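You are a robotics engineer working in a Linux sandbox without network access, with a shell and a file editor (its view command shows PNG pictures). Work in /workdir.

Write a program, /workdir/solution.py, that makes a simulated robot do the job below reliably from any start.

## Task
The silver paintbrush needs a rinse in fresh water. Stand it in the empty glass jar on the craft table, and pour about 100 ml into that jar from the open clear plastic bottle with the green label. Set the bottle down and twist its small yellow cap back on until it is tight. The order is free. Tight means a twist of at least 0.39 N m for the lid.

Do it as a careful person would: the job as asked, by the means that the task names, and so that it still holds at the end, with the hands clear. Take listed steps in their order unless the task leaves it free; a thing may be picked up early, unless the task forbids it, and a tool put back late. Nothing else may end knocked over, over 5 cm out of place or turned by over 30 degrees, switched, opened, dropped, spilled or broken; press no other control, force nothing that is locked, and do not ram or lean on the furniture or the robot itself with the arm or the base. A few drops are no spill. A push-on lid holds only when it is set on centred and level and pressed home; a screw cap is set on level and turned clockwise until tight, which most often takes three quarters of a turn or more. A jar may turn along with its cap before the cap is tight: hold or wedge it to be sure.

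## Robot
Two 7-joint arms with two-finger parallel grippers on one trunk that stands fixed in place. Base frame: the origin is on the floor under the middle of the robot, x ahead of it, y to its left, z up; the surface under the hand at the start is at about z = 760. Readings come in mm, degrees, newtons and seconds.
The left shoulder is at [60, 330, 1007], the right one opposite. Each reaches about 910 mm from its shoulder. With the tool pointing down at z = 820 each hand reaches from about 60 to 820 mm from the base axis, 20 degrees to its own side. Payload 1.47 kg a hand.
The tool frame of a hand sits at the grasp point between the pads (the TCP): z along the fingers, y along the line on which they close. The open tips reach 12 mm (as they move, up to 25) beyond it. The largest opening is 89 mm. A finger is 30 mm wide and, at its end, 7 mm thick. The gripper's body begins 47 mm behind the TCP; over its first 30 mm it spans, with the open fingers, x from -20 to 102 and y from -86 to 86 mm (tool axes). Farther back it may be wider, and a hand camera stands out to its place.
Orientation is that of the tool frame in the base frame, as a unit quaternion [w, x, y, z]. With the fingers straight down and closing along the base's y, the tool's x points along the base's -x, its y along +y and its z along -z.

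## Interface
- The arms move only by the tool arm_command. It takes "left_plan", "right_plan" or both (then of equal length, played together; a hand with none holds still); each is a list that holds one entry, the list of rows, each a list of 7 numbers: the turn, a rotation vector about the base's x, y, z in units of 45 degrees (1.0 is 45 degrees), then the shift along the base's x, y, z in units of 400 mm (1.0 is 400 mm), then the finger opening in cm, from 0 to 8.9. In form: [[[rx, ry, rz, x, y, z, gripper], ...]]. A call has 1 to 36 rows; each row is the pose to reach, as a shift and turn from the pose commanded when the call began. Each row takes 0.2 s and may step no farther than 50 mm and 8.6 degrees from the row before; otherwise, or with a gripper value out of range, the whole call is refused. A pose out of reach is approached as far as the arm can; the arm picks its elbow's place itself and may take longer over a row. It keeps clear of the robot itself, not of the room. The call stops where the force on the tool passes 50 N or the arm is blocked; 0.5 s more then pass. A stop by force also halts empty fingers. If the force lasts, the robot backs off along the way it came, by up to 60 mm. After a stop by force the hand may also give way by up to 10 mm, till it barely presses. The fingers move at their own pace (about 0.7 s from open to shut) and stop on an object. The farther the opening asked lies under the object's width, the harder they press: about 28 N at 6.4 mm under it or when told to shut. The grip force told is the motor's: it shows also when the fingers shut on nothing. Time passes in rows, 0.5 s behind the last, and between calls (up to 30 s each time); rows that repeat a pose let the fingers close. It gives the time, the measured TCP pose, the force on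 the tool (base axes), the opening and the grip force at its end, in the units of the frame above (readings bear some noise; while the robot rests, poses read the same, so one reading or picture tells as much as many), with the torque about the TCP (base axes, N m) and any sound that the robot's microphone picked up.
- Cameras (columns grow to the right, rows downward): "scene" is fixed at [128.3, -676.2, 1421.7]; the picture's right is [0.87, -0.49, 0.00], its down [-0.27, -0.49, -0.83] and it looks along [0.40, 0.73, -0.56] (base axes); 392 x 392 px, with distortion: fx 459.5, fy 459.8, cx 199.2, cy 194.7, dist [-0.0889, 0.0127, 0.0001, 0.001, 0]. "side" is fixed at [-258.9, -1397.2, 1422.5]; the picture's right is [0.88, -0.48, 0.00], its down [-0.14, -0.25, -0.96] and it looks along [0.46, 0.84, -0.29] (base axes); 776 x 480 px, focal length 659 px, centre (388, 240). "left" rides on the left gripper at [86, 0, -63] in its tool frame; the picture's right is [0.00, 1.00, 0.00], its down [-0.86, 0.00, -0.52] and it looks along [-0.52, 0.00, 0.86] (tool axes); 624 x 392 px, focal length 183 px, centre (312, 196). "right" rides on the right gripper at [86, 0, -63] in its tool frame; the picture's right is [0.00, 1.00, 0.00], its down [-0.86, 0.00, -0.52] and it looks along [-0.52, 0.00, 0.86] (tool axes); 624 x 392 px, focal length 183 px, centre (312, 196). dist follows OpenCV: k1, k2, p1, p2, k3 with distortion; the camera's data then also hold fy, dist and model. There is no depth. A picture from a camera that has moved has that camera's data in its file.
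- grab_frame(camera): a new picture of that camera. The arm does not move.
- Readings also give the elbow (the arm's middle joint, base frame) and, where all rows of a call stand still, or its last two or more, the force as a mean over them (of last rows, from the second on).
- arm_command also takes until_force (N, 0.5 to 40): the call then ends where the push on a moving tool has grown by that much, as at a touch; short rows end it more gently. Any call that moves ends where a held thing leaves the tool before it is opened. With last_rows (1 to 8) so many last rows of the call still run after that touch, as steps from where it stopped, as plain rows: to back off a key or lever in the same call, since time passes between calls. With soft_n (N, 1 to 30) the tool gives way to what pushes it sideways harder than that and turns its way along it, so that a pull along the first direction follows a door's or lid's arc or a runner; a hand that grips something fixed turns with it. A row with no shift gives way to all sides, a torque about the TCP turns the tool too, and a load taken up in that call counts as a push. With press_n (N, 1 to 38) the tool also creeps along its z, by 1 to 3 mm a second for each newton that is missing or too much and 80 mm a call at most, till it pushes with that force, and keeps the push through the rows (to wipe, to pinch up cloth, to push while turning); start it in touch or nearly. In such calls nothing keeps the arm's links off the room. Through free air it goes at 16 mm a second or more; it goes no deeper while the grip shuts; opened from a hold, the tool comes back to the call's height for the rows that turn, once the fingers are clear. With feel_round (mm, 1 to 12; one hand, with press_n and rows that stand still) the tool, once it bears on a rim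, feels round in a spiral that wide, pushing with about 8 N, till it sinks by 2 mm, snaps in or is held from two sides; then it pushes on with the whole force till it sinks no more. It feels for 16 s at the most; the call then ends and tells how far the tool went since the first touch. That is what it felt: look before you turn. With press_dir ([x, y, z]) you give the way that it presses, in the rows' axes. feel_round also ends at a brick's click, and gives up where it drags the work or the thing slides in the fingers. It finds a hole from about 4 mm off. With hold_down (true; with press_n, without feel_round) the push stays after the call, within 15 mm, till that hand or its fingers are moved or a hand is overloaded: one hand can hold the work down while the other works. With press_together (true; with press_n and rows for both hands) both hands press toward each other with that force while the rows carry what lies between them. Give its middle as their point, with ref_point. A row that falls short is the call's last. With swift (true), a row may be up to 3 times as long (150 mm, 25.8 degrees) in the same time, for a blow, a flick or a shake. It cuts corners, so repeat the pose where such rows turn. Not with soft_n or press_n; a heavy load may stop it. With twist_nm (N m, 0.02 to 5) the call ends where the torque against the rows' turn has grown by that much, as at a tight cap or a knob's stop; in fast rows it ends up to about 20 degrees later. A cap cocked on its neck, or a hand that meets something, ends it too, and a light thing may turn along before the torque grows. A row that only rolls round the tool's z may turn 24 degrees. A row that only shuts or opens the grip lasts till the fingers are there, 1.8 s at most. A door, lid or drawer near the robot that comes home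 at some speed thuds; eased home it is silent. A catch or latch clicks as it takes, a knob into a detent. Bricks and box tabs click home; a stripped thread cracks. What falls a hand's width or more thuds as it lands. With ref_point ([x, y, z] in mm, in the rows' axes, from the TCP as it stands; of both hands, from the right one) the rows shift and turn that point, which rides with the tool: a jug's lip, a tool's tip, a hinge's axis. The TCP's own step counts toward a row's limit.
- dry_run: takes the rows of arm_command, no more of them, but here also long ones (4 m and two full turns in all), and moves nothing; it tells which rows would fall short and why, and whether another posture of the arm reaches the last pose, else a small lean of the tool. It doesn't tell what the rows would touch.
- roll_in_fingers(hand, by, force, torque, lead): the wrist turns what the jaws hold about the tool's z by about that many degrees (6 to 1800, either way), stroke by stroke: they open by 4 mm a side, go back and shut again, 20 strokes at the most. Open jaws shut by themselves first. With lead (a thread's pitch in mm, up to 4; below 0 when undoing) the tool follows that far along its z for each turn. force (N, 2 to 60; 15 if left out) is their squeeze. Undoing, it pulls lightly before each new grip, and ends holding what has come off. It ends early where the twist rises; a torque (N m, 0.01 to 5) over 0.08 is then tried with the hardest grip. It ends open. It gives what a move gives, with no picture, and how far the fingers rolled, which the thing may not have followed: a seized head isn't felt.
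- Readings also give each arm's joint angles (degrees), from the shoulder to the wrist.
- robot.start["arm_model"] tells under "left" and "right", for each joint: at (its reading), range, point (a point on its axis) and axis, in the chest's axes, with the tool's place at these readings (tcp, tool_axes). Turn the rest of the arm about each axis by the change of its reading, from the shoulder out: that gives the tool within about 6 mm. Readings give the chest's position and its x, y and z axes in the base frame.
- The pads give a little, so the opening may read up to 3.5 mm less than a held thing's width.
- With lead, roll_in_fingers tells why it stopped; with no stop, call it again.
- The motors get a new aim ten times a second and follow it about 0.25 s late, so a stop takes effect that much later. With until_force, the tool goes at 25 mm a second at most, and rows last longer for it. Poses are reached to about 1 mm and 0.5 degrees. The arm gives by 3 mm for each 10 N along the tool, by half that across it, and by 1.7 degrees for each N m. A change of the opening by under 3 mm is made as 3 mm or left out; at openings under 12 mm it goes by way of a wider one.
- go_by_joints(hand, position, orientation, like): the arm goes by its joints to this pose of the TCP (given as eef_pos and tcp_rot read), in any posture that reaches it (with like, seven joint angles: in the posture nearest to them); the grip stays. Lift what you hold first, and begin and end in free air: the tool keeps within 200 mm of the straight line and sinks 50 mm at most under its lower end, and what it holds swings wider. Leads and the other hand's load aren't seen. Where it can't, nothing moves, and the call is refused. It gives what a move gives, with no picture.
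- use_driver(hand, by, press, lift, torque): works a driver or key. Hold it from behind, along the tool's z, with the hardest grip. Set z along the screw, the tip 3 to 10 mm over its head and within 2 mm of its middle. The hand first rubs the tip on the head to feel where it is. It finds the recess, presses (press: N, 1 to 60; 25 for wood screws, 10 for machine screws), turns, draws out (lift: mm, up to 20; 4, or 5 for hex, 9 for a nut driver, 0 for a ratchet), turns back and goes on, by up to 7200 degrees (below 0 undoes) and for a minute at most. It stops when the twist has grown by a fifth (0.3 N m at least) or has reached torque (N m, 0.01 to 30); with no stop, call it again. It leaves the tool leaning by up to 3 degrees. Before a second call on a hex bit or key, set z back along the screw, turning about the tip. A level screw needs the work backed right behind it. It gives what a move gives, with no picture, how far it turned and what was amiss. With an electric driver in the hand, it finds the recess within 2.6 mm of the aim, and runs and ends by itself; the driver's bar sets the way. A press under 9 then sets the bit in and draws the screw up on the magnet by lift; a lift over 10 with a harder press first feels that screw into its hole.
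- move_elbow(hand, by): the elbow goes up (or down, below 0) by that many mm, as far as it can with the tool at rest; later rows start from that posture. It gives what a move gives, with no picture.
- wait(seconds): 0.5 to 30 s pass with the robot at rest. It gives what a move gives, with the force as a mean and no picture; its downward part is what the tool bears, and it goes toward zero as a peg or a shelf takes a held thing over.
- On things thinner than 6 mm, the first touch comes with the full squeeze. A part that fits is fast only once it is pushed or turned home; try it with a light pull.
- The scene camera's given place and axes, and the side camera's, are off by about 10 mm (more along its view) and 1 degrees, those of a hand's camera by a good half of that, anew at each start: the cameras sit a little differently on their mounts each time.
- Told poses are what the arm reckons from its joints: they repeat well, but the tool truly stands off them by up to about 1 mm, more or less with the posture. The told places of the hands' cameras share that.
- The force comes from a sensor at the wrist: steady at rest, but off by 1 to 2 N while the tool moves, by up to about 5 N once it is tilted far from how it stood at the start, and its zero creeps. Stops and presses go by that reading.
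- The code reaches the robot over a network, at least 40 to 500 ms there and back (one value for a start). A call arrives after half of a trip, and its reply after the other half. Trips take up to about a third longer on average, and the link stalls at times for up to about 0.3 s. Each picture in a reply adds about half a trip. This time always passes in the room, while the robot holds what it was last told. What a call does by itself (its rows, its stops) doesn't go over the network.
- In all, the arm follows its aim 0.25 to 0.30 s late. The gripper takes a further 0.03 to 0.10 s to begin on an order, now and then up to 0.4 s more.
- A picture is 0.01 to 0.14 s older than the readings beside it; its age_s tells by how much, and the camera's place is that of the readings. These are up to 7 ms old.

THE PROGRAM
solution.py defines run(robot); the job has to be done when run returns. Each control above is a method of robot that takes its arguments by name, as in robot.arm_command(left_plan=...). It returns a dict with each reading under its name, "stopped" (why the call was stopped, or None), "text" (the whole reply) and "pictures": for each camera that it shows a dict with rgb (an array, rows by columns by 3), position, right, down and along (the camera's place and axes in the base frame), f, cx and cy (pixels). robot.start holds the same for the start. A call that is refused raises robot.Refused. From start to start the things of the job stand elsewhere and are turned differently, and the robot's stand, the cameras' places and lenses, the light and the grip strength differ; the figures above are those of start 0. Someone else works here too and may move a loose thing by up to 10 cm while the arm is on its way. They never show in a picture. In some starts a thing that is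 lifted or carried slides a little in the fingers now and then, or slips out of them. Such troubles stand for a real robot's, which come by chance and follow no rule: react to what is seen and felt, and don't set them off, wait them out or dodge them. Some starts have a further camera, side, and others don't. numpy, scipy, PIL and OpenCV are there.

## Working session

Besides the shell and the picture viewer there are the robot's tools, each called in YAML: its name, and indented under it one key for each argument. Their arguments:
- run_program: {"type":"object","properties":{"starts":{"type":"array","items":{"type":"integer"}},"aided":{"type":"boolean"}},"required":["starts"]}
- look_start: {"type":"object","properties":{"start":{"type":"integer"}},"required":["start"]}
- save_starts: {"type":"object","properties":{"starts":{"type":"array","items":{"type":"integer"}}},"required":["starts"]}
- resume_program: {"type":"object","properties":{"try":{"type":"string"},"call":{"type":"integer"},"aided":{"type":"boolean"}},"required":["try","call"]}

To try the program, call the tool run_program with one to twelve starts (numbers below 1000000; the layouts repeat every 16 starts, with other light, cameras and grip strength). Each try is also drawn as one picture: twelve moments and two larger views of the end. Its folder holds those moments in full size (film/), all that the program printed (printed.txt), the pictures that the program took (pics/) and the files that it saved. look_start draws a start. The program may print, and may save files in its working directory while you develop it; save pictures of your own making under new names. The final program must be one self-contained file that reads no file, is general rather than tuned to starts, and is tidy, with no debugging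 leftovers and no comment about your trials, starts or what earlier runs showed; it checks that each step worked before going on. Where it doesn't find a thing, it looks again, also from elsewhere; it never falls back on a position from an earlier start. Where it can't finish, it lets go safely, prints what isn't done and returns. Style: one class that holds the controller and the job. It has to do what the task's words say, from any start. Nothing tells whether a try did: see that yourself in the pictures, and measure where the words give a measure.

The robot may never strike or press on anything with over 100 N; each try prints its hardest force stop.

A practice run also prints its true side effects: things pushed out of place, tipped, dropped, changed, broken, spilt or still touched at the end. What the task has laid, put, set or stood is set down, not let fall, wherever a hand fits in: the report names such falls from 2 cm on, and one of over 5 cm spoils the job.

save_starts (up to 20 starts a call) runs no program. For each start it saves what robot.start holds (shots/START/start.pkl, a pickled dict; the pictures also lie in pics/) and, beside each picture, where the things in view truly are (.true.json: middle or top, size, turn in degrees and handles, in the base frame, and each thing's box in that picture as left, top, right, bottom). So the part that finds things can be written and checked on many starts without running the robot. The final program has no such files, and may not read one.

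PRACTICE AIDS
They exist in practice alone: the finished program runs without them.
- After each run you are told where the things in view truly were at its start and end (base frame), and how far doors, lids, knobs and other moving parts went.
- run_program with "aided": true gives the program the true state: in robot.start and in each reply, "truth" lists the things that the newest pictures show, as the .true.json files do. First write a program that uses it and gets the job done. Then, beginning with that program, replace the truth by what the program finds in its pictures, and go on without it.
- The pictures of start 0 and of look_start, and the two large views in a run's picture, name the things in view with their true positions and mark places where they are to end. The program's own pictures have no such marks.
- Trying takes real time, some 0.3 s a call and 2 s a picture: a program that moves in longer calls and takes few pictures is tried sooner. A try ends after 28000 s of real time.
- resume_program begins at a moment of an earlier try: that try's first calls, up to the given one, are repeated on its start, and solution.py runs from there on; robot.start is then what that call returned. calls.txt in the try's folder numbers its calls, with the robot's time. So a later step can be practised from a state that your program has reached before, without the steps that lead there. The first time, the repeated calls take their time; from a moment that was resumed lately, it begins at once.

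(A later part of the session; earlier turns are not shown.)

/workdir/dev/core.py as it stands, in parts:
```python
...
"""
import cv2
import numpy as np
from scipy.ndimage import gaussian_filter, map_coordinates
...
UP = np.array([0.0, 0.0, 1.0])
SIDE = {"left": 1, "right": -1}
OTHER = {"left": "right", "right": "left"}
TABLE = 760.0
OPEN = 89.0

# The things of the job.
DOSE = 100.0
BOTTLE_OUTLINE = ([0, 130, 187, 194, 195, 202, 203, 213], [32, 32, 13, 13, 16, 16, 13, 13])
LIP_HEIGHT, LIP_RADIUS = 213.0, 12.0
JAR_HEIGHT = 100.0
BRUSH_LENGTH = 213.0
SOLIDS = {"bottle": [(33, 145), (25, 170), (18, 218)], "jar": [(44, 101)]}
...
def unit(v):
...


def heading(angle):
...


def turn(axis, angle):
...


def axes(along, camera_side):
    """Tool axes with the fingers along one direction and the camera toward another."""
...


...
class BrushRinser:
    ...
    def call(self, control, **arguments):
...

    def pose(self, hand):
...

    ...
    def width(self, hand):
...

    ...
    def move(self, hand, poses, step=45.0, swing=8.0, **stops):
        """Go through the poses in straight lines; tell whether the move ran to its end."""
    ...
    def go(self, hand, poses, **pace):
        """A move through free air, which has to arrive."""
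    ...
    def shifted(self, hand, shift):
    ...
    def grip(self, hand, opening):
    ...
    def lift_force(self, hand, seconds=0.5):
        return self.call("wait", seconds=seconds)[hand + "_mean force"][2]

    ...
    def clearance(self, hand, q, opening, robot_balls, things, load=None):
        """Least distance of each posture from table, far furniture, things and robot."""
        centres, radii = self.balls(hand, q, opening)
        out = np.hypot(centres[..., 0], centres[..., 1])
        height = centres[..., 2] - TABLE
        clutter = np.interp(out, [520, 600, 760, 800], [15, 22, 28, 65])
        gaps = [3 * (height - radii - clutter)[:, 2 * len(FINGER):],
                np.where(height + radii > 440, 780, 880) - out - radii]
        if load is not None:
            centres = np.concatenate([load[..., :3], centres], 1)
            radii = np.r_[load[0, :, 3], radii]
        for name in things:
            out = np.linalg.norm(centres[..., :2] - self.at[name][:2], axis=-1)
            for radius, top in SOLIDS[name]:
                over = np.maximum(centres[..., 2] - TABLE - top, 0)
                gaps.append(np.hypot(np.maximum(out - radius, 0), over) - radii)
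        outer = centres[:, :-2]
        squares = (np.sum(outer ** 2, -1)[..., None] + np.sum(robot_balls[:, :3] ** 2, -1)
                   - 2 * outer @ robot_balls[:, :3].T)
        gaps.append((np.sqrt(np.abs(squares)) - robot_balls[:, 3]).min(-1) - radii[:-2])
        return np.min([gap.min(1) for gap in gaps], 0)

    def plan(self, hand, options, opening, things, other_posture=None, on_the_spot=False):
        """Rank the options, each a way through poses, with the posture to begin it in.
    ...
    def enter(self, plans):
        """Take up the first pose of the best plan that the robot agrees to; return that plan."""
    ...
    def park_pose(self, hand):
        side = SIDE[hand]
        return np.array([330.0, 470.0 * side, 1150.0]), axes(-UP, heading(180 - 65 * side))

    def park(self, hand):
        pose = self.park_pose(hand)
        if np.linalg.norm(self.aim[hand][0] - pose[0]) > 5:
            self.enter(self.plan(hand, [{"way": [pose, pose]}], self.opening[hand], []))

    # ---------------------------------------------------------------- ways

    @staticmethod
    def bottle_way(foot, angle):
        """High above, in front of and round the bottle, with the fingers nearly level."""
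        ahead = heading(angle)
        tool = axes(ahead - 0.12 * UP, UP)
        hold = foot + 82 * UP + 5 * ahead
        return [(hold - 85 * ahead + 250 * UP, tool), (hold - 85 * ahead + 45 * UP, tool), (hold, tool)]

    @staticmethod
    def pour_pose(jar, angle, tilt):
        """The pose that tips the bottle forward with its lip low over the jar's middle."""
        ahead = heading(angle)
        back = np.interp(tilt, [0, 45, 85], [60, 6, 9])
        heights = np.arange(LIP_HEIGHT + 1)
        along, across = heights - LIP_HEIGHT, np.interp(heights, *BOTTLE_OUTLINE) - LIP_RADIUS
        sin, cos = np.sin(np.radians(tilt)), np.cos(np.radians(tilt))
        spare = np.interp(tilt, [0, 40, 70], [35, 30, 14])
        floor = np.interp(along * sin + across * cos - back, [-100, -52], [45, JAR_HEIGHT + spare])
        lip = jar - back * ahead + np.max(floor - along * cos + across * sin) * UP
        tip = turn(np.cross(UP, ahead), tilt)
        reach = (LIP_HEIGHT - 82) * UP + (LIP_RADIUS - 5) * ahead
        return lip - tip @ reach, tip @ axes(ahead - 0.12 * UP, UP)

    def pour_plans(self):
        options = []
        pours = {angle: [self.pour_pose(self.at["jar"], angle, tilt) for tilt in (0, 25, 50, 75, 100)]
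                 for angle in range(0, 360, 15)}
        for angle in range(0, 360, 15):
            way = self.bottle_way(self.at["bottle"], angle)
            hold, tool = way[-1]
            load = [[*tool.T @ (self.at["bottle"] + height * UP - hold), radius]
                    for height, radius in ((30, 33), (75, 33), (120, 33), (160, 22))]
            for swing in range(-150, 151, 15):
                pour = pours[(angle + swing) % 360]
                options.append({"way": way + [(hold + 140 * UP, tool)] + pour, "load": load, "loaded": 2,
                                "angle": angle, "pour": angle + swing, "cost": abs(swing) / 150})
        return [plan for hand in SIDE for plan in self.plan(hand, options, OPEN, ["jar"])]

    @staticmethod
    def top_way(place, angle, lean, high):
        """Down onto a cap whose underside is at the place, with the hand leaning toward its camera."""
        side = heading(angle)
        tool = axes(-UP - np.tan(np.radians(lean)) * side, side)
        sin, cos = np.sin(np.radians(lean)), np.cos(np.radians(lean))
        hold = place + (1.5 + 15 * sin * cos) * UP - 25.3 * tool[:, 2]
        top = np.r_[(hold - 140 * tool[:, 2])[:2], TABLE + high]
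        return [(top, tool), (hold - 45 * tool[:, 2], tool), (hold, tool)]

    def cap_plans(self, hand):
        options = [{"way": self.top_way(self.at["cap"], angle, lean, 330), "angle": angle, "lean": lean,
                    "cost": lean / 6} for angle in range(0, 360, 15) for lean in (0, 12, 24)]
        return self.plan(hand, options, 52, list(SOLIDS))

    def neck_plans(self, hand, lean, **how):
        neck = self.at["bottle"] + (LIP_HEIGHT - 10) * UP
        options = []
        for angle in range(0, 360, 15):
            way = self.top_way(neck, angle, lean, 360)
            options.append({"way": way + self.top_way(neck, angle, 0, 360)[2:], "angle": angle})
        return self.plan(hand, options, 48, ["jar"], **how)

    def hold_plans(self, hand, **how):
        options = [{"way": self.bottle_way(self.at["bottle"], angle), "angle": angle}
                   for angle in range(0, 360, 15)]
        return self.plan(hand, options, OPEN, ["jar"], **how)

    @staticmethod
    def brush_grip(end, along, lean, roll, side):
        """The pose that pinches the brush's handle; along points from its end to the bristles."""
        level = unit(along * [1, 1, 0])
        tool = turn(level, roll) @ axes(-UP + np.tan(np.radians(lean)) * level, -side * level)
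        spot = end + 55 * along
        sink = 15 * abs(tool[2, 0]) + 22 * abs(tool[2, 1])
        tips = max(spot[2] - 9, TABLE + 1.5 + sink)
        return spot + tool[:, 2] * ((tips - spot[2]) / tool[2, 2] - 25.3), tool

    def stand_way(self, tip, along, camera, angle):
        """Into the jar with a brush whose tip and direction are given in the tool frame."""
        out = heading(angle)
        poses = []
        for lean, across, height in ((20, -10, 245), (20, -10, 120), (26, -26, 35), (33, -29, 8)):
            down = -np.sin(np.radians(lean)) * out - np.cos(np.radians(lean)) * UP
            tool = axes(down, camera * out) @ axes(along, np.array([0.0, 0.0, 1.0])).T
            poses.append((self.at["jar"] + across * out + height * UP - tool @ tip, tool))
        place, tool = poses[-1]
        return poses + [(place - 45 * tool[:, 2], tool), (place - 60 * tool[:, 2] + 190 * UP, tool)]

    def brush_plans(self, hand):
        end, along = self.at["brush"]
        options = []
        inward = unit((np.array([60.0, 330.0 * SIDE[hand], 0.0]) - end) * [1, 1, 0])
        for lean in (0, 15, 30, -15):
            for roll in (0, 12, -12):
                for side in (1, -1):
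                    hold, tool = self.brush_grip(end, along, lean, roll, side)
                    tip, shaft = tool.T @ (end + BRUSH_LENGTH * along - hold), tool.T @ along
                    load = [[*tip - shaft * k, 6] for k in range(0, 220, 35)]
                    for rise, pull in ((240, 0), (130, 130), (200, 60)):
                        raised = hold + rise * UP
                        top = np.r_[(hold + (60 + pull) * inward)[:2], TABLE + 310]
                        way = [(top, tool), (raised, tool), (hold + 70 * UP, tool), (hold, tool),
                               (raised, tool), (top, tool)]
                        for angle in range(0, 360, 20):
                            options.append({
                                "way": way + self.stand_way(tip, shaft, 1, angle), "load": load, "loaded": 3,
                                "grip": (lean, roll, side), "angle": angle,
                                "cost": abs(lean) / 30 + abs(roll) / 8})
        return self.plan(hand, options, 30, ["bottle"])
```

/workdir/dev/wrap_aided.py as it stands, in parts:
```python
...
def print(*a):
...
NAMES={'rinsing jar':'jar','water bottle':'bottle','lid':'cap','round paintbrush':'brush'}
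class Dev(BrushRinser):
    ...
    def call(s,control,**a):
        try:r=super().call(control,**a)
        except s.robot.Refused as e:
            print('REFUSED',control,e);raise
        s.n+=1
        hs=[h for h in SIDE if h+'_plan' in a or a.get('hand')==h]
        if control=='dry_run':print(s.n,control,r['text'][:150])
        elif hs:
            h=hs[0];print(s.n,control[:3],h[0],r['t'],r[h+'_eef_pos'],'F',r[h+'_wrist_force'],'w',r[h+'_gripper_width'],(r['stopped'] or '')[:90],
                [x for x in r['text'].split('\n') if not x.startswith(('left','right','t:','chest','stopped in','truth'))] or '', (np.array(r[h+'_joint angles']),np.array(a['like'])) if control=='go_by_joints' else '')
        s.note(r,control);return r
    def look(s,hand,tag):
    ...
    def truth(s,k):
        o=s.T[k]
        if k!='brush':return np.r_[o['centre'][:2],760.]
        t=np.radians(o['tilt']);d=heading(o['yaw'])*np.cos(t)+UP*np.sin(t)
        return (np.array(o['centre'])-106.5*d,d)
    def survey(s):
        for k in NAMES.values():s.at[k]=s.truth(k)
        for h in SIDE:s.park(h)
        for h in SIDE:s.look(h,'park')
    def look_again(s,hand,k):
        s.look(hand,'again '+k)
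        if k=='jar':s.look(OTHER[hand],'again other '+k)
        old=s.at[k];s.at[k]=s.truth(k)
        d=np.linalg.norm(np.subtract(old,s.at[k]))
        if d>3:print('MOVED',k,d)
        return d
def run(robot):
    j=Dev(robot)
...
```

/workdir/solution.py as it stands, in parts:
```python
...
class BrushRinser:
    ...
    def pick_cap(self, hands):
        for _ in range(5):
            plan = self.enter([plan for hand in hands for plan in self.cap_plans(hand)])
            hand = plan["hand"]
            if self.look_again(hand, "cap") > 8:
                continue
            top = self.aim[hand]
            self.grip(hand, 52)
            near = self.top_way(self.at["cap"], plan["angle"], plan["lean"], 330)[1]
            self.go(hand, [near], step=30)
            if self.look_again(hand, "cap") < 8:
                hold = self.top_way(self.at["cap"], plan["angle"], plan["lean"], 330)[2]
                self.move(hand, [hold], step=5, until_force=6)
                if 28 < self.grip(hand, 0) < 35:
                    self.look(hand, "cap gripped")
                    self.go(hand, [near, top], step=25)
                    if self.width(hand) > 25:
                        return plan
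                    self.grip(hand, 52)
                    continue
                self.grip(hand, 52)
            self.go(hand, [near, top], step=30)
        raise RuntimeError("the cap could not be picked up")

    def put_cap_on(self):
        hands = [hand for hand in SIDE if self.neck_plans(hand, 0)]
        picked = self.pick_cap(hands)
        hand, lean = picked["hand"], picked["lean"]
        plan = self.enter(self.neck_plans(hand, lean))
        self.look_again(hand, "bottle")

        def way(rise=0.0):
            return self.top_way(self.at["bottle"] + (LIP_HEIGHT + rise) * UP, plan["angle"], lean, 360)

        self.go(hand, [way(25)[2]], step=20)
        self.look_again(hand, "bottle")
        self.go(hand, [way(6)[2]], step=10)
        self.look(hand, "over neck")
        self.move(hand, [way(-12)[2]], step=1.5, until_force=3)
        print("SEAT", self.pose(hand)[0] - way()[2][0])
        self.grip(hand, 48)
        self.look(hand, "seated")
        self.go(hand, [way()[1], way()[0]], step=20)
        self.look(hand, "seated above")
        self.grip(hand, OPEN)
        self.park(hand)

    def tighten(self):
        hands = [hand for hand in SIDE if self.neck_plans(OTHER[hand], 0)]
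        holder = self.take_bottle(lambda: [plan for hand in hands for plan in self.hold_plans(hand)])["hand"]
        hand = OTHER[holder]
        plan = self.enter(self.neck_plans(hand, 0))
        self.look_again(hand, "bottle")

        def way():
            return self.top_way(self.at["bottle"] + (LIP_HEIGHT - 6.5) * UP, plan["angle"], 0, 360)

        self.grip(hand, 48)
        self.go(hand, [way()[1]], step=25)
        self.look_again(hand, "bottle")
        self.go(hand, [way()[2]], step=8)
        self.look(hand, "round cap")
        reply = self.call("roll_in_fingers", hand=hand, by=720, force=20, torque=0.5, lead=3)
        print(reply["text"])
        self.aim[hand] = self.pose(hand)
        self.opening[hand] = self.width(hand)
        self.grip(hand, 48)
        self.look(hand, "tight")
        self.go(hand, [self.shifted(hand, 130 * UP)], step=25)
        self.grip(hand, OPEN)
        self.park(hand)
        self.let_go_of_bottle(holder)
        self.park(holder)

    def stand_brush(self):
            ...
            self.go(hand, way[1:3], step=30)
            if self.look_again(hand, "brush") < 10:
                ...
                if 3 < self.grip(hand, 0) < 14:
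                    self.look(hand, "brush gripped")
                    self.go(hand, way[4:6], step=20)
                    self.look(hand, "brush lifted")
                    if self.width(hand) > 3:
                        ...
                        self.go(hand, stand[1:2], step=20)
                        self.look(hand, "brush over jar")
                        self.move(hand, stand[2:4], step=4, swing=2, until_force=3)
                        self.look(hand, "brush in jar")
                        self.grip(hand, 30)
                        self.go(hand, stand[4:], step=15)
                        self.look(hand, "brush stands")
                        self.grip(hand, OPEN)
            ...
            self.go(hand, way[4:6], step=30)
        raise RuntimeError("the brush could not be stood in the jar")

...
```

```bash
cd /workdir/dev
grep -A12 'CARRY brush 0' ../runs/009_start15/out.txt | cut -c1-200; grep -B8 'CARRY brush 0' ../runs/009_start15/out.txt | cut -c1-200
python3 - <<'E'
s=open('/workdir/dev/core.py').read()
i=s.index("    # ---------------------------------------------------------------- ways")
s=s[:i]+'''    # ---------------------------------------------------------------- ways

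    def bottle_way(self, angle):
        """High above, in front of and round the bottle, with the fingers nearly level."""
        ahead = heading(angle)
        tool = axes(ahead - 0.12 * UP, UP)
        hold = self.at["bottle"] + 82 * UP + 5 * ahead
        return [(hold - 85 * ahead + 250 * UP, tool), (hold - 85 * ahead + 45 * UP, tool), (hold, tool)]

    def pour_pose(self, angle, tilt):
        """The pose that tips the bottle forward with its lip low over the jar's middle."""
        ahead = heading(angle)
        back = np.interp(tilt, [0, 45, 85], [60, 2, 6])
        heights = np.arange(LIP_HEIGHT + 1)
        along, across = heights - LIP_HEIGHT, np.interp(heights, *BOTTLE_OUTLINE) - LIP_RADIUS
        sin, cos = np.sin(np.radians(tilt)), np.cos(np.radians(tilt))
        spare = np.interp(tilt, [0, 40, 70], [40, 30, 14])
        floor = np.interp(along * sin + across * cos - back, [-100, -52], [55, JAR_HEIGHT + spare])
        lip = self.at["jar"] - back * ahead + np.max(floor - along * cos + across * sin) * UP
        tip = turn(np.cross(UP, ahead), tilt)
        reach = (LIP_HEIGHT - 82) * UP + (LIP_RADIUS - 5) * ahead
        return lip - tip @ reach, tip @ axes(ahead - 0.12 * UP, UP)

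    def pour_plans(self):
        options = []
        pours = {angle: [self.pour_pose(angle, tilt) for tilt in (0, 25, 50, 75, 100)]
                 for angle in range(0, 360, 15)}
        for angle in range(0, 360, 15):
            way = self.bottle_way(angle)
            hold, tool = way[-1]
            load = [[*tool.T @ (self.at["bottle"] + height * UP - hold), radius]
                    for height, radius in ((30, 33), (75, 33), (120, 33), (160, 22))]
            for swing in range(-150, 151, 15):
                options.append({
                    "way": way + [(hold + 140 * UP, tool)] + pours[(angle + swing) % 360],
                    "approach": partial(self.bottle_way, angle), "load": load, "loaded": 2,
                    "angle": angle + swing, "cost": abs(swing) / 150})
        return [plan for hand in SIDE for plan in self.plan(hand, options, OPEN, ["jar"])]

    def hold_plans(self, hands):
        options = [{"way": self.bottle_way(angle), "approach": partial(self.bottle_way, angle)}
                   for angle in range(0, 360, 15)]
        return [plan for hand in hands for plan in self.plan(hand, options, OPEN, ["jar"])]

    @staticmethod
    def leaning(angle, lean):
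        """Tool axes that point down, with the hand leaning toward the side of its camera."""
        side = heading(angle)
        return axes(-UP - np.tan(np.radians(lean)) * side, side)

    def cap_grip(self, underside, angle, lean):
        tool = self.leaning(angle, lean)
        rise = 1.5 + 7.5 * abs(np.sin(np.radians(2 * lean)))
        return underside + rise * UP - TIP * tool[:, 2], tool

    @staticmethod
    def from_above(hold, tool, height):
        top = np.r_[(hold - 100 * tool[:, 2])[:2], TABLE + height]
        return [(top, tool), (hold - 45 * tool[:, 2], tool), (hold, tool)]

    def cap_way(self, angle, lean):
        return self.from_above(*self.cap_grip(self.at["cap"], angle, lean), 290)

    def over_neck(self, angle, lean, rise):
        return self.cap_grip(self.at["bottle"] + (LIP_HEIGHT + rise) * UP, angle, lean)

    def cap_plans(self, goal):
        """Ways to pick the cap up and to carry it to the goal, the place of its underside."""
        options = []
        for angle, lean, swing in product(range(0, 360, 15), (0, 12, 24, -15, -30), (0, 45, -45)):
            way = self.cap_way(angle, lean)
            hold, tool = way[-1]
            over = self.cap_grip(goal, angle + swing, lean)
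            clear = np.r_[(hold - 25 * tool[:, 2])[:2], over[0][2]]
            options.append({
                "way": way + [(clear, tool), over], "approach": partial(self.cap_way, angle, lean),
                "angle": angle + swing, "lean": lean, "cost": abs(lean) / 6 + abs(swing) / 200})
        return [plan for hand in SIDE for plan in self.plan(hand, options, 50, list(SOLIDS))]

    def twist_way(self, angle):
        return self.from_above(*self.over_neck(angle, 0, -SEAT), 340)

    def twist_plans(self, hand):
        options = [{"way": self.twist_way(angle), "approach": partial(self.twist_way, angle)}
                   for angle in range(0, 360, 15)]
        return self.plan(hand, options, 50, ["jar"])

    def quarter_turn(self, angle, upright):
        """Poses that take the cap by a corner of the pads, tip it by 90 degrees and put it back."""
        pinch = np.array([0, 0, TIP - 4] if upright else [-11, 0, TIP - 3])
        heights = (CAP_RADIUS, 12) if upright else (CAP_HEIGHT / 2, CAP_RADIUS + 3)
        poses = []
        for lean, height in ((-56, heights[0]), (-50, 32), (-11, 32), (28, 32), (34, heights[1])):
            tool = self.leaning(angle, lean)
            poses.append((self.at["cap"] + height * UP - tool @ pinch, tool))
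        return poses

    def flip_way(self, angle, upright):
        return self.from_above(*self.quarter_turn(angle, upright)[0], 270)

    def flip_plans(self, angles, upright):
        options = []
        for angle in angles:
            way = self.flip_way(angle, upright) + self.quarter_turn(angle, upright)[1:]
            options.append({"way": way + self.from_above(*way[-1], 270)[1::-1], "angle": angle,
                            "approach": partial(self.flip_way, angle, upright)})
        return [plan for hand in SIDE for plan in self.plan(hand, options, 50, list(SOLIDS))]

    def brush_way(self, lean, roll, side, rise, pull):
        """Down to a pinch of the brush's handle, clear of the lamp above it."""
        end, along = self.at["brush"]
        level = unit(along * [1, 1, 0])
        tool = turn(level, roll) @ axes(-UP + np.tan(np.radians(lean)) * level, -side * level)
        spot = end + 55 * along
        sink = 15 * abs(tool[2, 0]) + 22 * abs(tool[2, 1])
        tips = max(spot[2] - 9, TABLE + 1.5 + sink)
        hold = spot + tool[:, 2] * ((tips - spot[2]) / tool[2, 2] - TIP)
        top = np.r_[(hold + pull)[:2], TABLE + 310]
        return [(place, tool) for place in (top, hold + rise * UP, hold + 70 * UP, hold)]

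    def brush_in(self, pose):
        """The tip and the direction of the lying brush in the frame of a pose."""
        end, along = self.at["brush"]
        return pose[1].T @ (end + BRUSH_LENGTH * along - pose[0]), pose[1].T @ along

    def stand_way(self, tip, along, angle):
        """Into the jar and away, with a brush whose tip and direction are given in the tool frame."""
        out = heading(angle)
        poses = []
        for lean, across, height in ((20, -10, 245), (20, -10, 120), (26, -26, 35), (33, -29, 8)):
            down = -np.sin(np.radians(lean)) * out - np.cos(np.radians(lean)) * UP
            tool = axes(down, out) @ axes(along, np.array([0.0, 0.0, 1.0])).T
            poses.append((self.at["jar"] + across * out + height * UP - tool @ tip, tool))
        place, tool = poses[-1]
        return poses + [(place - 45 * tool[:, 2], tool), (place - 60 * tool[:, 2] + 190 * UP, tool)]

    def brush_plans(self, hand):
        inward = unit((np.array([60, 330 * SIDE[hand], 0]) - self.at["brush"][0]) * [1, 1, 0])
        options = []
        for lean, roll, side, (rise, pull) in product(
                (0, 15, 30, -15), (0, 12, -12), (1, -1), ((240, 60), (200, 120), (130, 190))):
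            approach = partial(self.brush_way, lean, roll, side, rise, pull * inward)
            way = approach()
            tip, along = self.brush_in(way[-1])
            load = [[*tip - along * k, 6] for k in range(0, 220, 35)]
            options += [{"way": way + way[1::-1] + self.stand_way(tip, along, angle), "approach": approach,
                         "load": load, "loaded": 3, "angle": angle, "cost": abs(lean) / 30 + abs(roll) / 8}
                        for angle in range(0, 360, 20)]
        return self.plan(hand, options, 30, ["bottle"])
'''
s=s.replace("import cv2\n","from functools import partial\nfrom itertools import product\n\nimport cv2\n")
s=s.replace("OPEN = 89.0\n","OPEN = 89.0\nTIP = 25.3\n").replace("JAR_HEIGHT = 100.0\n","CAP_HEIGHT, CAP_RADIUS, SEAT = 13.0, 16.0, 6.5\nJAR_HEIGHT = 100.0\n")
s=s.replace("clutter = np.interp(out, [520, 600, 760, 800], [15, 22, 28, 65])","clutter = np.interp(out, [480, 540, 600, 760, 800], [5, 15, 22, 28, 65])")
open('/workdir/dev/core.py','w').write(s)
E
cat > tplan.py <<'E'
import sys,pickle,json,glob,time,numpy as np
from core import *
np.set_printoptions(precision=0,suppress=True,linewidth=200)
class Fake:
    def __init__(s,i): s.start=pickle.load(open(f'/workdir/shots/{i}/start.pkl','rb'))
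def truth(i):
    T={}
    for f in glob.glob(f'/workdir/shots/{i}/pics/*.true.json'):
        for o in json.load(open(f))['things']:T[o['name']]=o
    return at_from(T)
def at_from(T):
    at={k:np.r_[T[n]['centre'][:2],760.] for k,n in (('jar','rinsing jar'),('bottle','water bottle'),('cap','lid')) if n in T}
    if 'round paintbrush' in T:
        b=T['round paintbrush'];t=np.radians(b['tilt']);d=heading(b['yaw'])*np.cos(t)+UP*np.sin(t)
        at['brush']=(np.array(b['centre'])-106.5*d,d)
    return at
def setq(j,h,q): j.now=dict(j.now);j.now[h+'_joint angles']=np.degrees(q)
def mk(i):
    j=BrushRinser(Fake(i));j.at=truth(i)
    for h in SIDE:
        p=j.park_pose(h);pl=j.plan(h,[{'way':[p,p]}],89,[]);setq(j,h,pl[0]['begin'])
    return j
def sh(f,*keys):
    t=time.time();pl=f()
    if not pl:return 'NONE'
    p=min(pl,key=lambda p:p['cost']);return f"{p['hand'][0]} n={len(pl)} c={p['cost']:.1f} {[p[k] for k in keys]} w={p['worst']*[1,1,10]} {time.time()-t:.1f}s"
if __name__=='__main__':
    for i in range(16):
        j=mk(i)
        print(i,'POUR',sh(j.pour_plans,'angle'),'| CAP',sh(lambda:j.cap_plans(j.at['bottle']+238*UP),'angle','lean'),'| FLIP',sh(lambda:j.flip_plans(range(0,360,15),False),'angle'))
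        print('    BRUSH',[sh(lambda:j.brush_plans(h),'angle') for h in SIDE])
E
python3 tplan.py
```

```text
CARRY brush 0
260 arm r 354.8 [631.9, -18.9, 883.4] F [-0.7, -0.4, 0.4] w 0.0   
EVENT brush 0 up t 1.2 z 30 [14.6 -6.3 25.3] tilt 10 yaw 90.0 w 0.0 21.8 F [-0.7, -0.4, 0.4] [626.0, 48.0, 777.0]
EVENT fell {'name': 'round paintbrush', 'centre': [626.0, 48.0, 777.0], 'size': [213.0, 11.0, 11.0], 'yaw': 90.0, 'tilt': 10, 'foot_top_z': [756.0, 798.0]}
262 arm r 360.0 [631.7, -18.6, 883.3] F [-0.7, -0.4, 0.6] w 60.0   
   LOOK 38 right brush fell
252 go_ r 345.6 [523.8, -70.4, 1069.9] F [-0.7, -0.6, 0.8] w 88.7   (array([ 30.8,  10. , -16.8,  93. ,  34.7,  82.8, 101.2]), array([ 35.6,  10.1, -22.3,  93.3,  36. ,  83.1, 100.4]))
253 dry_run every row is in reach
   LOOK 36 right again brush
255 arm r 347.6 [523.7, -70.9, 1070.1] F [-0.8, -0.4, 0.4] w 29.6   
256 arm r 350.4 [632.0, -18.3, 865.1] F [-1.0, -0.5, 0.8] w 29.6   
   LOOK 37 right again brush
258 arm r 352.4 [632.2, -18.9, 853.9] F [-0.1, -0.7, 1.3] w 29.6 stopped in row 5 (right hand): the force on the tool changed by as much as was asked; the   
259 arm r 353.6 [632.0, -18.8, 853.5] F [-0.8, -0.3, 0.6] w 0.0   
CARRY brush 0
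0 POUR r n=228 c=2.8 [300] w=[14. 22.  2.] 1.1s | CAP l n=1566 c=0.9 [60, 0] w=[26. 35.  2.] 2.2s | FLIP l n=21 c=1.6 [45] w=[32. 19.  3.] 0.3s
    BRUSH ['l n=64 c=2.1 [280] w=[24. 26.  3.] 1.7s', 'r n=1586 c=0.8 [320] w=[58. 27.  2.] 6.6s']
1 POUR l n=230 c=2.7 [-15] w=[14. 29.  1.] 1.0s | CAP r n=1533 c=0.8 [315, 0] w=[28. 53.  1.] 2.3s | FLIP l n=19 c=1.8 [240] w=[32. 21.  3.] 0.3s
    BRUSH ['l n=72 c=2.0 [260] w=[47. 17.  3.] 1.6s', 'r n=905 c=0.9 [300] w=[39. 25.  2.] 4.0s']
2 POUR r n=158 c=3.1 [120] w=[14. 27.  2.] 0.8s | CAP l n=854 c=2.5 [330, 0] w=[15. 29.  1.] 2.0s | FLIP l n=5 c=6.3 [15] w=[ 6. 15.  4.] 0.3s
    BRUSH ['l n=408 c=1.2 [200] w=[70. 28.  2.] 2.7s', 'r n=1310 c=0.9 [0] w=[53. 26.  2.] 5.9s']
3 POUR r n=137 c=3.0 [240] w=[14. 23.  2.] 1.1s | CAP l n=1677 c=0.7 [45, 0] w=[28. 35.  1.] 2.6s | FLIP r n=33 c=1.0 [345] w=[32. 25.  2.] 0.4s
    BRUSH ['l n=123 c=1.8 [280] w=[35. 28.  3.] 2.0s', 'r n=1735 c=0.8 [280] w=[88. 29.  2.] 6.7s']
4 POUR l n=230 c=2.9 [225] w=[14. 28.  1.] 1.1s | CAP l n=554 c=3.9 [30, 12] w=[16. 49.  1.] 1.8s | FLIP NONE
    BRUSH ['l n=24 c=3.6 [300] w=[45. 20.  3.] 1.2s', 'r n=1063 c=0.8 [280] w=[46. 23.  2.] 4.7s']
5 POUR r n=72 c=3.7 [75] w=[14. 20.  2.] 0.9s | CAP r n=1458 c=0.8 [300, 0] w=[26. 50.  1.] 2.1s | FLIP l n=23 c=2.2 [255] w=[24. 21.  4.] 0.3s
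    BRUSH ['NONE', 'r n=1541 c=0.8 [260] w=[96. 26.  2.] 6.4s']
6 POUR l n=142 c=3.0 [225] w=[14. 24.  2.] 0.8s | CAP l n=1199 c=1.5 [345, 0] w=[20. 35.  1.] 2.0s | FLIP r n=9 c=4.3 [120] w=[11. 34.  3.] 0.3s
    BRUSH ['l n=159 c=1.5 [220] w=[50. 29.  2.] 1.8s', 'r n=1546 c=0.9 [260] w=[72. 23.  2.] 6.1s']
7 POUR r n=219 c=2.7 [315] w=[14. 23.  2.] 0.9s | CAP l n=1361 c=0.7 [90, 0] w=[28. 37.  1.] 1.9s | FLIP l n=7 c=2.4 [225] w=[21. 30.  3.] 0.3s
    BRUSH ['l n=62 c=2.4 [280] w=[25. 17.  4.] 1.5s', 'r n=975 c=0.9 [300] w=[40. 25.  2.] 3.5s']
8 POUR r n=155 c=3.3 [105] w=[14. 21.  2.] 0.8s | CAP l n=1000 c=0.9 [30, 0] w=[26. 24.  2.] 1.9s | FLIP r n=9 c=1.7 [150] w=[24. 37.  2.] 0.3s
    BRUSH ['l n=426 c=0.8 [240] w=[53. 35.  2.] 3.4s', 'r n=1361 c=0.9 [280] w=[104.  27.   2.] 4.8s']
9 POUR r n=221 c=2.9 [285] w=[14. 26.  2.] 0.9s | CAP r n=1248 c=0.8 [330, 0] w=[28. 49.  1.] 2.2s | FLIP l n=38 c=1.5 [240] w=[32. 26.  2.] 0.3s
    BRUSH ['l n=84 c=2.9 [220] w=[15. 41.  2.] 1.6s', 'NONE']
10 POUR l n=162 c=3.3 [240] w=[14. 24.  2.] 0.8s | CAP l n=1465 c=0.7 [75, 0] w=[28. 24.  2.] 2.1s | FLIP r n=35 c=1.7 [150] w=[24. 37.  2.] 0.3s
    BRUSH ['l n=393 c=0.8 [240] w=[57. 35.  2.] 3.1s', 'r n=1465 c=0.8 [280] w=[45. 26.  2.] 5.1s']
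11 POUR l n=210 c=2.8 [15] w=[14. 29.  2.] 0.8s | CAP r n=826 c=1.2 [15, 0] w=[23. 53.  1.] 1.9s | FLIP r n=5 c=5.6 [315] w=[ 4. 24.  2.] 0.3s
    BRUSH ['l n=246 c=2.0 [180] w=[32. 17.  3.] 1.5s', 'r n=493 c=2.1 [120] w=[25. 29.  2.] 2.5s']
12 POUR r n=151 c=2.8 [300] w=[14. 27.  2.] 0.9s | CAP r n=1204 c=0.9 [315, 0] w=[28. 40.  1.] 2.2s | FLIP l n=20 c=1.7 [255] w=[32. 23.  3.] 0.3s
    BRUSH ['l n=148 c=1.6 [280] w=[51. 30.  3.] 1.9s', 'r n=510 c=2.0 [60] w=[26. 19.  3.] 2.4s']
13 POUR r n=152 c=3.0 [135] w=[14. 32.  1.] 0.8s | CAP l n=1479 c=0.6 [45, 0] w=[28. 44.  1.] 2.1s | FLIP r n=19 c=1.2 [315] w=[26. 25.  2.] 0.3s
    BRUSH ['l n=39 c=3.0 [240] w=[33. 31.  2.] 1.2s', 'r n=1122 c=0.9 [260] w=[42. 21.  2.] 4.7s']
14 POUR r n=182 c=3.0 [120] w=[14. 29.  1.] 1.0s | CAP l n=307 c=4.7 [60, 24] w=[28. 36.  1.] 1.7s | FLIP NONE
    BRUSH ['l n=149 c=1.4 [240] w=[31. 29.  2.] 1.6s', 'r n=1693 c=0.8 [280] w=[66. 22.  2.] 6.3s']
15 POUR l n=238 c=2.7 [15] w=[14. 25.  2.] 0.9s | CAP l n=582 c=1.7 [105, 0] w=[20. 24.  2.] 1.9s | FLIP NONE
    BRUSH ['l n=382 c=1.9 [240] w=[21. 40.  2.] 2.6s', 'r n=201 c=5.4 [0] w=[14. 33.  2.] 1.9s']
```

```bash
cd /workdir/dev; cat > job.py <<'E'

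    # ---------------------------------------------------------------- the job

    def plans_for(self, make_plans):
        """Plan; if nothing is clear, get the empty hands out of the way and plan again."""
        plans = make_plans()
        if not plans:
            self.park_empty_hands()
            plans = make_plans()
        return plans

    def take(self, name, make_plans, opening, widths):
        """Try once to grip a thing, looking again on the way; return the plan, or None."""
        plan = self.enter(self.plans_for(make_plans))
        hand = plan["hand"]
        if self.look_again(hand, name) > 8:
            return None
        self.grip(hand, opening)
        way = [self.aim[hand]] + plan["approach"]()[1:-1]
        self.go(hand, way[1:], step=35)
        if self.look_again(hand, name) < 8:
            hold = plan["approach"]()[-1]
            self.move(hand, [hold], step=5, until_force=6)
            if np.linalg.norm(self.aim[hand][0] - hold[0]) < 5 and widths[0] < self.grip(hand, 0) < widths[1]:
                return dict(plan, back=way[::-1])
            self.grip(hand, opening)
        self.go(hand, way[::-1], step=25)
        return None

    def let_go_of_bottle(self, hand):
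        self.grip(hand, OPEN)
        back = -85 * unit(self.aim[hand][1][:, 2] * [1, 1, 0])
        self.go(hand, [self.shifted(hand, back + 45 * UP)], step=20)
        self.go(hand, [self.shifted(hand, 205 * UP)])

    def set_bottle_down(self, hand, hold):
        self.move(hand, [(hold[0] - 10 * UP, hold[1])], step=4, until_force=4)
        self.let_go_of_bottle(hand)
        self.look_again(hand, "bottle")

    def dose(self, hand, pose_at):
        tilt = 56.0
        self.go(hand, [pose_at(tilt)], step=15, swing=3)
        print("WEIGH0", self.weigh(hand))
        rate = 0.0
        last = None
        for _ in range(80):
            tilt += 2 if self.poured < 3 else 1
            self.go(hand, [pose_at(tilt)])
            samples = [(self.now["t"], self.now[hand + "_wrist_force"][2])]
            while True:
                self.lift_force(hand)
                samples.append((self.now["t"], self.now[hand + "_wrist_force"][2]))
                (t0, f0), (t1, f1) = samples[-2:]
                rate = 102 * (f1 - f0) / (t1 - t0)
                if len(samples) == 2 and last:
                    self.poured += (t0 - last[0]) * (last[1] + rate) / 2
                self.poured += 102 * (f1 - f0)
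                print("DOSE", tilt, round(t1, 2), f0, f1, self.now[hand + "_mean force"][2], round(rate, 1), round(self.poured, 1))
                if rate < 3 or self.poured + rate > DOSE:
                    break
            if self.poured < 4:
                self.poured = rate = 0.0
            last = (t1, rate)
            if self.poured + rate > DOSE or tilt >= 100:
                break
        self.go(hand, [pose_at(tilt - 10), pose_at(56)], step=15, swing=4)
        print("WEIGH1", self.weigh(hand))

    def weigh(self, hand):
        pose = self.aim[hand]
        forces = []
        for k in range(16):
            self.go(hand, [self.shifted(hand, 3 * UP), pose, pose, pose, pose, pose])
            forces.append(self.now[hand + "_mean force"][2])
        return np.mean(forces), np.std(forces), forces

    def pour(self):
        for _ in range(10):
            plan = self.take("bottle", self.pour_plans, OPEN, (55, 65))
            if not plan:
                continue
            hand, hold = plan["hand"], self.aim[plan["hand"]]
            pose_at = partial(self.pour_pose, plan["angle"])
            raised = self.shifted(hand, 140 * UP)
            self.go(hand, [raised], step=20)
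            if self.bottle_sits_well(hand) and self.look_again(OTHER[hand], "jar") < 15:
                way = [pose_at(tilt) for tilt in (0, 12, 25, 37, 45)]
                self.go(hand, way, step=25, swing=5)
                if self.bottle_sits_well(hand) and self.look_again(hand, "jar") < 15:
                    self.dose(hand, pose_at)
                self.go(hand, way[::-1] + [raised], step=25, swing=5)
            self.set_bottle_down(hand, hold)
            if self.poured:
                return
        raise RuntimeError("the bottle could not be brought to the jar")

    def cap_is_held(self, hand):
        """Tell whether the cap is still in the fingers; if it isn't, find where it fell."""
        if self.width(hand) > 27:
            return True
        self.grip(hand, OPEN)
        self.go(hand, [self.shifted(hand, max(0, TABLE + 290 - self.aim[hand][0][2]) * UP)])
        self.call("wait", seconds=3)
        self.search("cap")
        return False

    def carry_cap(self, goal):
        """Pick the cap up and hold it with its underside at the goal; return the plan, or None."""
        plan = self.take("cap", partial(self.cap_plans, goal), 50, (28, 35))
        if plan:
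            self.look(plan["hand"], "cap gripped")
            self.move(plan["hand"], plan["way"][3:], step=45)
        return plan if plan and self.cap_is_held(plan["hand"]) else None

    def make_room_for_cap(self):
        """Move the cap to where a hand has room to tip it over."""
        here, costs = self.at["cap"], []
        spots = [np.array([x, y, TABLE]) for x in (300, 360, 420) for y in range(-240, 301, 60)]
        for spot in spots:
            self.at["cap"] = spot
            plans = self.flip_plans(range(0, 360, 15), False)
            costs.append(min([plan["cost"] for plan in plans], default=99) + np.linalg.norm(spot - here) / 100)
        self.at["cap"] = here
        spot = spots[np.argmin(costs)]
        in_the_way = any(np.linalg.norm(np.cross(self.at[name] - here, unit(spot - here))) < 110
                         and 0 < (self.at[name] - here) @ (spot - here) for name in SOLIDS)
        plan = self.carry_cap(spot + (240 if in_the_way else 30) * UP)
        if plan:
            hand = plan["hand"]
            way = self.from_above(*self.cap_grip(spot - 12 * UP, plan["angle"], plan["lean"]), 290)
            self.move(hand, way[1:2])
            self.move(hand, way[2:], step=3, until_force=3)
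            self.grip(hand, 50)
            self.go(hand, way[1::-1], step=30)
            self.at["cap"] = spot
            self.look_again(hand, "cap")

    def tip_cap(self):
        """Give the cap a quarter turn toward lying with its closed side up."""
        upright = self.cap_lie == "on edge"
        angles = [self.cap_axis] if upright else range(0, 360, 15)
        if upright and not self.flip_plans(angles, upright):
            angles = [self.cap_axis + 180]
        if not upright and min([plan["cost"] for plan in self.flip_plans(angles, upright)], default=99) > 4:
            self.park_empty_hands()
            if min([plan["cost"] for plan in self.flip_plans(angles, upright)], default=99) > 4:
                return self.make_room_for_cap()
        plan = self.take("cap", partial(self.flip_plans, angles, upright), 50, (28, 35))
        if not plan:
            return
        hand, angle = plan["hand"], plan["angle"]
        for upright in (upright, True)[upright:]:
            poses = self.quarter_turn(angle, upright)
            self.move(hand, poses[1:-1], step=15, swing=6)
            self.move(hand, poses[-1:], step=2, swing=2, until_force=3)
            held = self.width(hand) > 27
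            self.grip(hand, 50)
            self.look(hand, "tipped")
            if upright or not held:
                break
            self.go(hand, [self.shifted(hand, 35 * UP)], step=10)
            near, hold = self.flip_way(angle, True)[1:]
            self.go(hand, [(near[0] + 10 * UP, near[1])], step=15, swing=6)
            self.look(hand, "on edge")
            self.move(hand, [near, hold], step=4, until_force=4)
            if not 28 < self.grip(hand, 0) < 35:
                self.grip(hand, 50)
                break
        self.go(hand, self.from_above(*self.aim[hand], 270)[1::-1], step=25)
        self.search("cap")

    def seat_cap(self, plan):
        """Lower the held cap onto the neck and let go of it."""
        hand, angle, lean = plan["hand"], plan["angle"], plan["lean"]
        self.look_again(hand, "bottle")
        self.move(hand, [self.over_neck(angle, lean, 8)], step=10)
        if not self.cap_is_held(hand):
            return False
        self.look(hand, "over neck")
        self.move(hand, [self.over_neck(angle, lean, -20)], step=1.5, until_force=3)
        print("SEAT", self.pose(hand)[0] - self.over_neck(angle, lean, 0)[0])
        self.grip(hand, 50)
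        self.look(hand, "seated")
        way = self.from_above(*self.aim[hand], 340)
        self.go(hand, way[1:2], step=20)
        self.look(hand, "seated above")
        self.go(hand, way[:1])
        return True

    def put_cap_on(self):
        for _ in range(16):
            if self.cap_lie != "top up":
                self.tip_cap()
                continue
            plan = self.carry_cap(self.at["bottle"] + (LIP_HEIGHT + 25) * UP)
            if plan and self.seat_cap(plan):
                return
        raise RuntimeError("the cap could not be set on the bottle")

    def tighten(self):
        for _ in range(5):
            hands = [hand for hand in SIDE if self.twist_plans(OTHER[hand])]
            plan = self.take("bottle", partial(self.hold_plans, hands), OPEN, (55, 65))
            if plan:
                break
        holder = plan["hand"]
        hand = OTHER[holder]
        plan = self.enter(self.twist_plans(hand))
        self.look_again(hand, "bottle")
        self.grip(hand, 50)
        self.go(hand, plan["approach"]()[1:2], step=25)
        self.look_again(hand, "bottle")
        self.move(hand, plan["approach"]()[2:], step=5, until_force=4)
        self.look(hand, "round cap")
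        reply = self.call("roll_in_fingers", hand=hand, by=720, force=20, torque=0.5, lead=3)
        self.aim[hand] = self.pose(hand)
        self.opening[hand] = self.width(hand)
        self.grip(hand, 50)
        self.look(hand, "tight")
        self.go(hand, [self.shifted(hand, 100 * UP)], step=25)
        self.look(hand, "tight above")
        self.grip(hand, OPEN)
        self.park(hand)
        self.let_go_of_bottle(holder)

    def stand_brush(self):
        for _ in range(8):
            plan = self.take("brush", lambda: self.brush_plans("right") + self.brush_plans("left"), 30, (3, 14))
            if not plan:
                continue
            hand = plan["hand"]
            stand_way = partial(self.stand_way, *self.brush_in(self.aim[hand]), plan["angle"])
            self.look(hand, "brush gripped")
            self.move(hand, plan["back"], step=30)
            self.look(hand, "brush lifted")
            if self.width(hand) > 3:
                self.go(hand, stand_way()[:1], step=40)
                self.look_again(hand, "jar")
                self.go(hand, stand_way()[1:2], step=25)
                self.look(hand, "brush over jar")
                self.move(hand, stand_way()[2:4], step=4, swing=2, until_force=3)
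                self.look(hand, "brush in jar")
                self.grip(hand, 30)
                self.go(hand, stand_way()[4:], step=15)
                self.look(hand, "brush stands")
                return
        raise RuntimeError("the brush could not be stood in the jar")

    def park_empty_hands(self):
        for hand in SIDE:
            if self.opening[hand] > 0:
                self.park(hand)
                self.grip(hand, OPEN)

    def run(self):
        self.survey()
        for step in (self.pour, self.put_cap_on, self.tighten, self.stand_brush):
            step()
            self.park_empty_hands()
E
python3 - <<'E'
s=open('/workdir/dev/wrap_aided.py').read()
s=s.replace("t=np.radians(o['tilt']);d=heading","t=np.arcsin(np.clip((o['foot_top_z'][1]-o['foot_top_z'][0]-5)/213,0,1)) if o['centre'][2]>770 else 0;d=heading")
s=s.replace("""        for k in NAMES.values():s.at[k]=s.truth(k)
""","""        for k in NAMES.values():s.at[k]=s.truth(k)
        s.lie()
""")
s=s.replace("""        if d>3:print('MOVED',k,d)
        return d
""","""        if k=='cap' and s.lie():d=99
        if d>3:print('MOVED',k,d)
        return d
    def lie(s):
        old=getattr(s,'cap_lie',None);t=s.T['cap']['tilt'];s.cap_lie='top up' if t<40 else 'top down' if t>140 else 'on edge';s.cap_axis=0
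        return old!=s.cap_lie
    def search(s,k):
        for h in SIDE:s.look(h,'search '+k)
        s.at[k]=s.truth(k);s.lie()
    def bottle_sits_well(s,h):
        s.look(h,'bottle in hand');s.look(OTHER[h],'bottle in other hand');p,R=s.pose(h);d=R.T@(np.array(s.T['bottle']['centre'])-p);print('INHAND',d)
        return d[0]>24-15
""")
s=s.replace("        if k=='jar':s.look(OTHER[hand],'again other '+k)\n","")
open('/workdir/dev/wrap_aided.py','w').write(s)
E
cat core.py job.py wrap_aided.py > ../solution.py
```

```text
(no output)
```

run_program:
  starts: [2,3,17]
  aided: true

```text
start 2: the program ran to its end; ended at 316 s after 195 calls; force stops 0; side effects: none; picture: runs/010_start2/film.png
truly, at the start (base frame, mm): round paintbrush middle [626.0, -2.0, 777.0], turned 90.0 degrees; rinse jar top [322.0, -28.0, 765.0], turned 83.0 degrees; water bottle middle [332.0, 218.0, 866.0], turned -143.0 degrees; rinsing jar middle [322.0, -28.0, 810.0], turned 83.0 degrees; lid middle [350.0, 120.0, 766.0], turned -90.0 degrees; ochre paint pan middle [517.0, 278.0, 773.0], turned -60.0 degrees; cobalt paint pan middle [554.0, 299.0, 773.0], turned -60.0 degrees
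truly, at the end (base frame, mm): round paintbrush middle [344.0, -36.0, 851.0], turned 160.0 degrees; rinse jar top [322.0, -28.0, 765.0], turned 83.0 degrees; water bottle middle [333.0, 218.0, 866.0], turned -145.0 degrees; rinsing jar middle [322.0, -28.0, 810.0], turned 83.0 degrees; lid middle [333.0, 218.0, 970.0], turned 2.0 degrees; sponge middle [515.0, 470.0, 776.0]; happy birthday stamp middle [525.0, -470.0, 774.0], turned -86.0 degrees

start 3: the program ran to its end; ended at 329 s after 195 calls; force stops 0; side effects: none; picture: runs/010_start3/film.png
truly, at the start (base frame, mm): round paintbrush middle [626.0, -52.0, 777.0], turned 90.0 degrees; rinse jar top [400.0, -385.0, 765.0], turned 172.0 degrees; water bottle middle [221.0, -104.0, 866.0], turned -107.0 degrees; rinsing jar middle [400.0, -385.0, 810.0], turned 172.0 degrees; lid middle [350.0, 70.0, 766.0], turned -90.0 degrees; sepia paint pan middle [571.0, 133.0, 774.0], turned -60.0 degrees; black paint pan middle [598.0, 85.0, 774.0], turned -60.0 degrees; rust paint pan middle [544.0, 180.0, 774.0], turned -60.0 degrees; happy birthday stamp middle [525.0, -520.0, 774.0], turned -86.0 degrees
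truly, at the end (base frame, mm): round paintbrush middle [388.0, -406.0, 852.0], turned 60.0 degrees; rinse jar top [400.0, -386.0, 765.0], turned 171.0 degrees; water bottle middle [221.0, -105.0, 866.0], turned -105.0 degrees; rinsing jar middle [400.0, -386.0, 810.0], turned 171.0 degrees; lid middle [221.0, -105.0, 970.0], turned 10.0 degrees; sponge middle [515.0, 420.0, 776.0]; happy birthday stamp middle [525.0, -520.0, 774.0], turned -86.0 degrees

start 17: the program ran to its end; ended at 32 s after 15 calls; force stops 0; side effects: water bottle is still touched; picture: runs/010_start17/film.png
truly, at the start (base frame, mm): round paintbrush middle [676.0, -2.0, 777.0], turned 90.0 degrees; rinse jar top [341.0, -227.0, 765.0], turned -159.0 degrees; water bottle middle [497.0, -54.0, 866.0], turned -122.0 degrees; rinsing jar middle [341.0, -227.0, 810.0], turned -159.0 degrees; lid middle [400.0, 120.0, 766.0], turned -90.0 degrees
truly, at the end (base frame, mm): round paintbrush middle [676.0, -2.0, 777.0], turned 90.0 degrees; rinse jar top [341.0, -227.0, 765.0], turned -159.0 degrees; water bottle middle [494.0, -50.0, 888.0], turned -131.0 degrees; rinsing jar middle [341.0, -227.0, 810.0], turned -159.0 degrees; balloon card middle [646.0, 12.0, 760.0], turned -90.0 degrees; lid middle [400.0, 120.0, 766.0], turned -90.0 degrees; white paint pan middle [676.0, 87.0, 774.0], turned -60.0 degrees; black paint pan middle [648.0, 135.0, 774.0], turned -60.0 degrees; sepia paint pan middle [621.0, 183.0, 774.0], turned -60.0 degrees; purple paint pan middle [712.0, 108.0, 774.0], turned -60.0 degrees; indigo paint pan middle [685.0, 156.0, 774.0], turned -60.0 degrees; rust paint pan middle [594.0, 230.0, 774.0], turned -60.0 degrees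; navy paint pan middle [658.0, 203.0, 774.0], turned -60.0 degrees; sky blue paint pan middle [749.0, 129.0, 774.0], turned -60.0 degrees; blank card middle [645.0, -335.0, 762.0], turned -92.0 degrees; watercolour box middle [673.0, 212.0, 770.0], turned -60.0 degrees
Traceback (most recent call last):
  File "solution.py", line 799, in run
    try:j.run()
        ~~~~~^^
  File "solution.py", line 734, in run
    step()
    ~~~~^^
  File "solution.py", line 561, in pour
    self.go(hand, [raised], step=20)
    ~~~~~~~^^^^^^^^^^^^^^^^^^^^^^^^^
  File "solution.py", line 132, in go
    raise RuntimeError(f"the {hand} hand was stopped: {self.now['stopped']}")
RuntimeError: the right hand was stopped: stopped in row 7 (right hand): the held thing left the tool; the commanded pose is now the measured one
```

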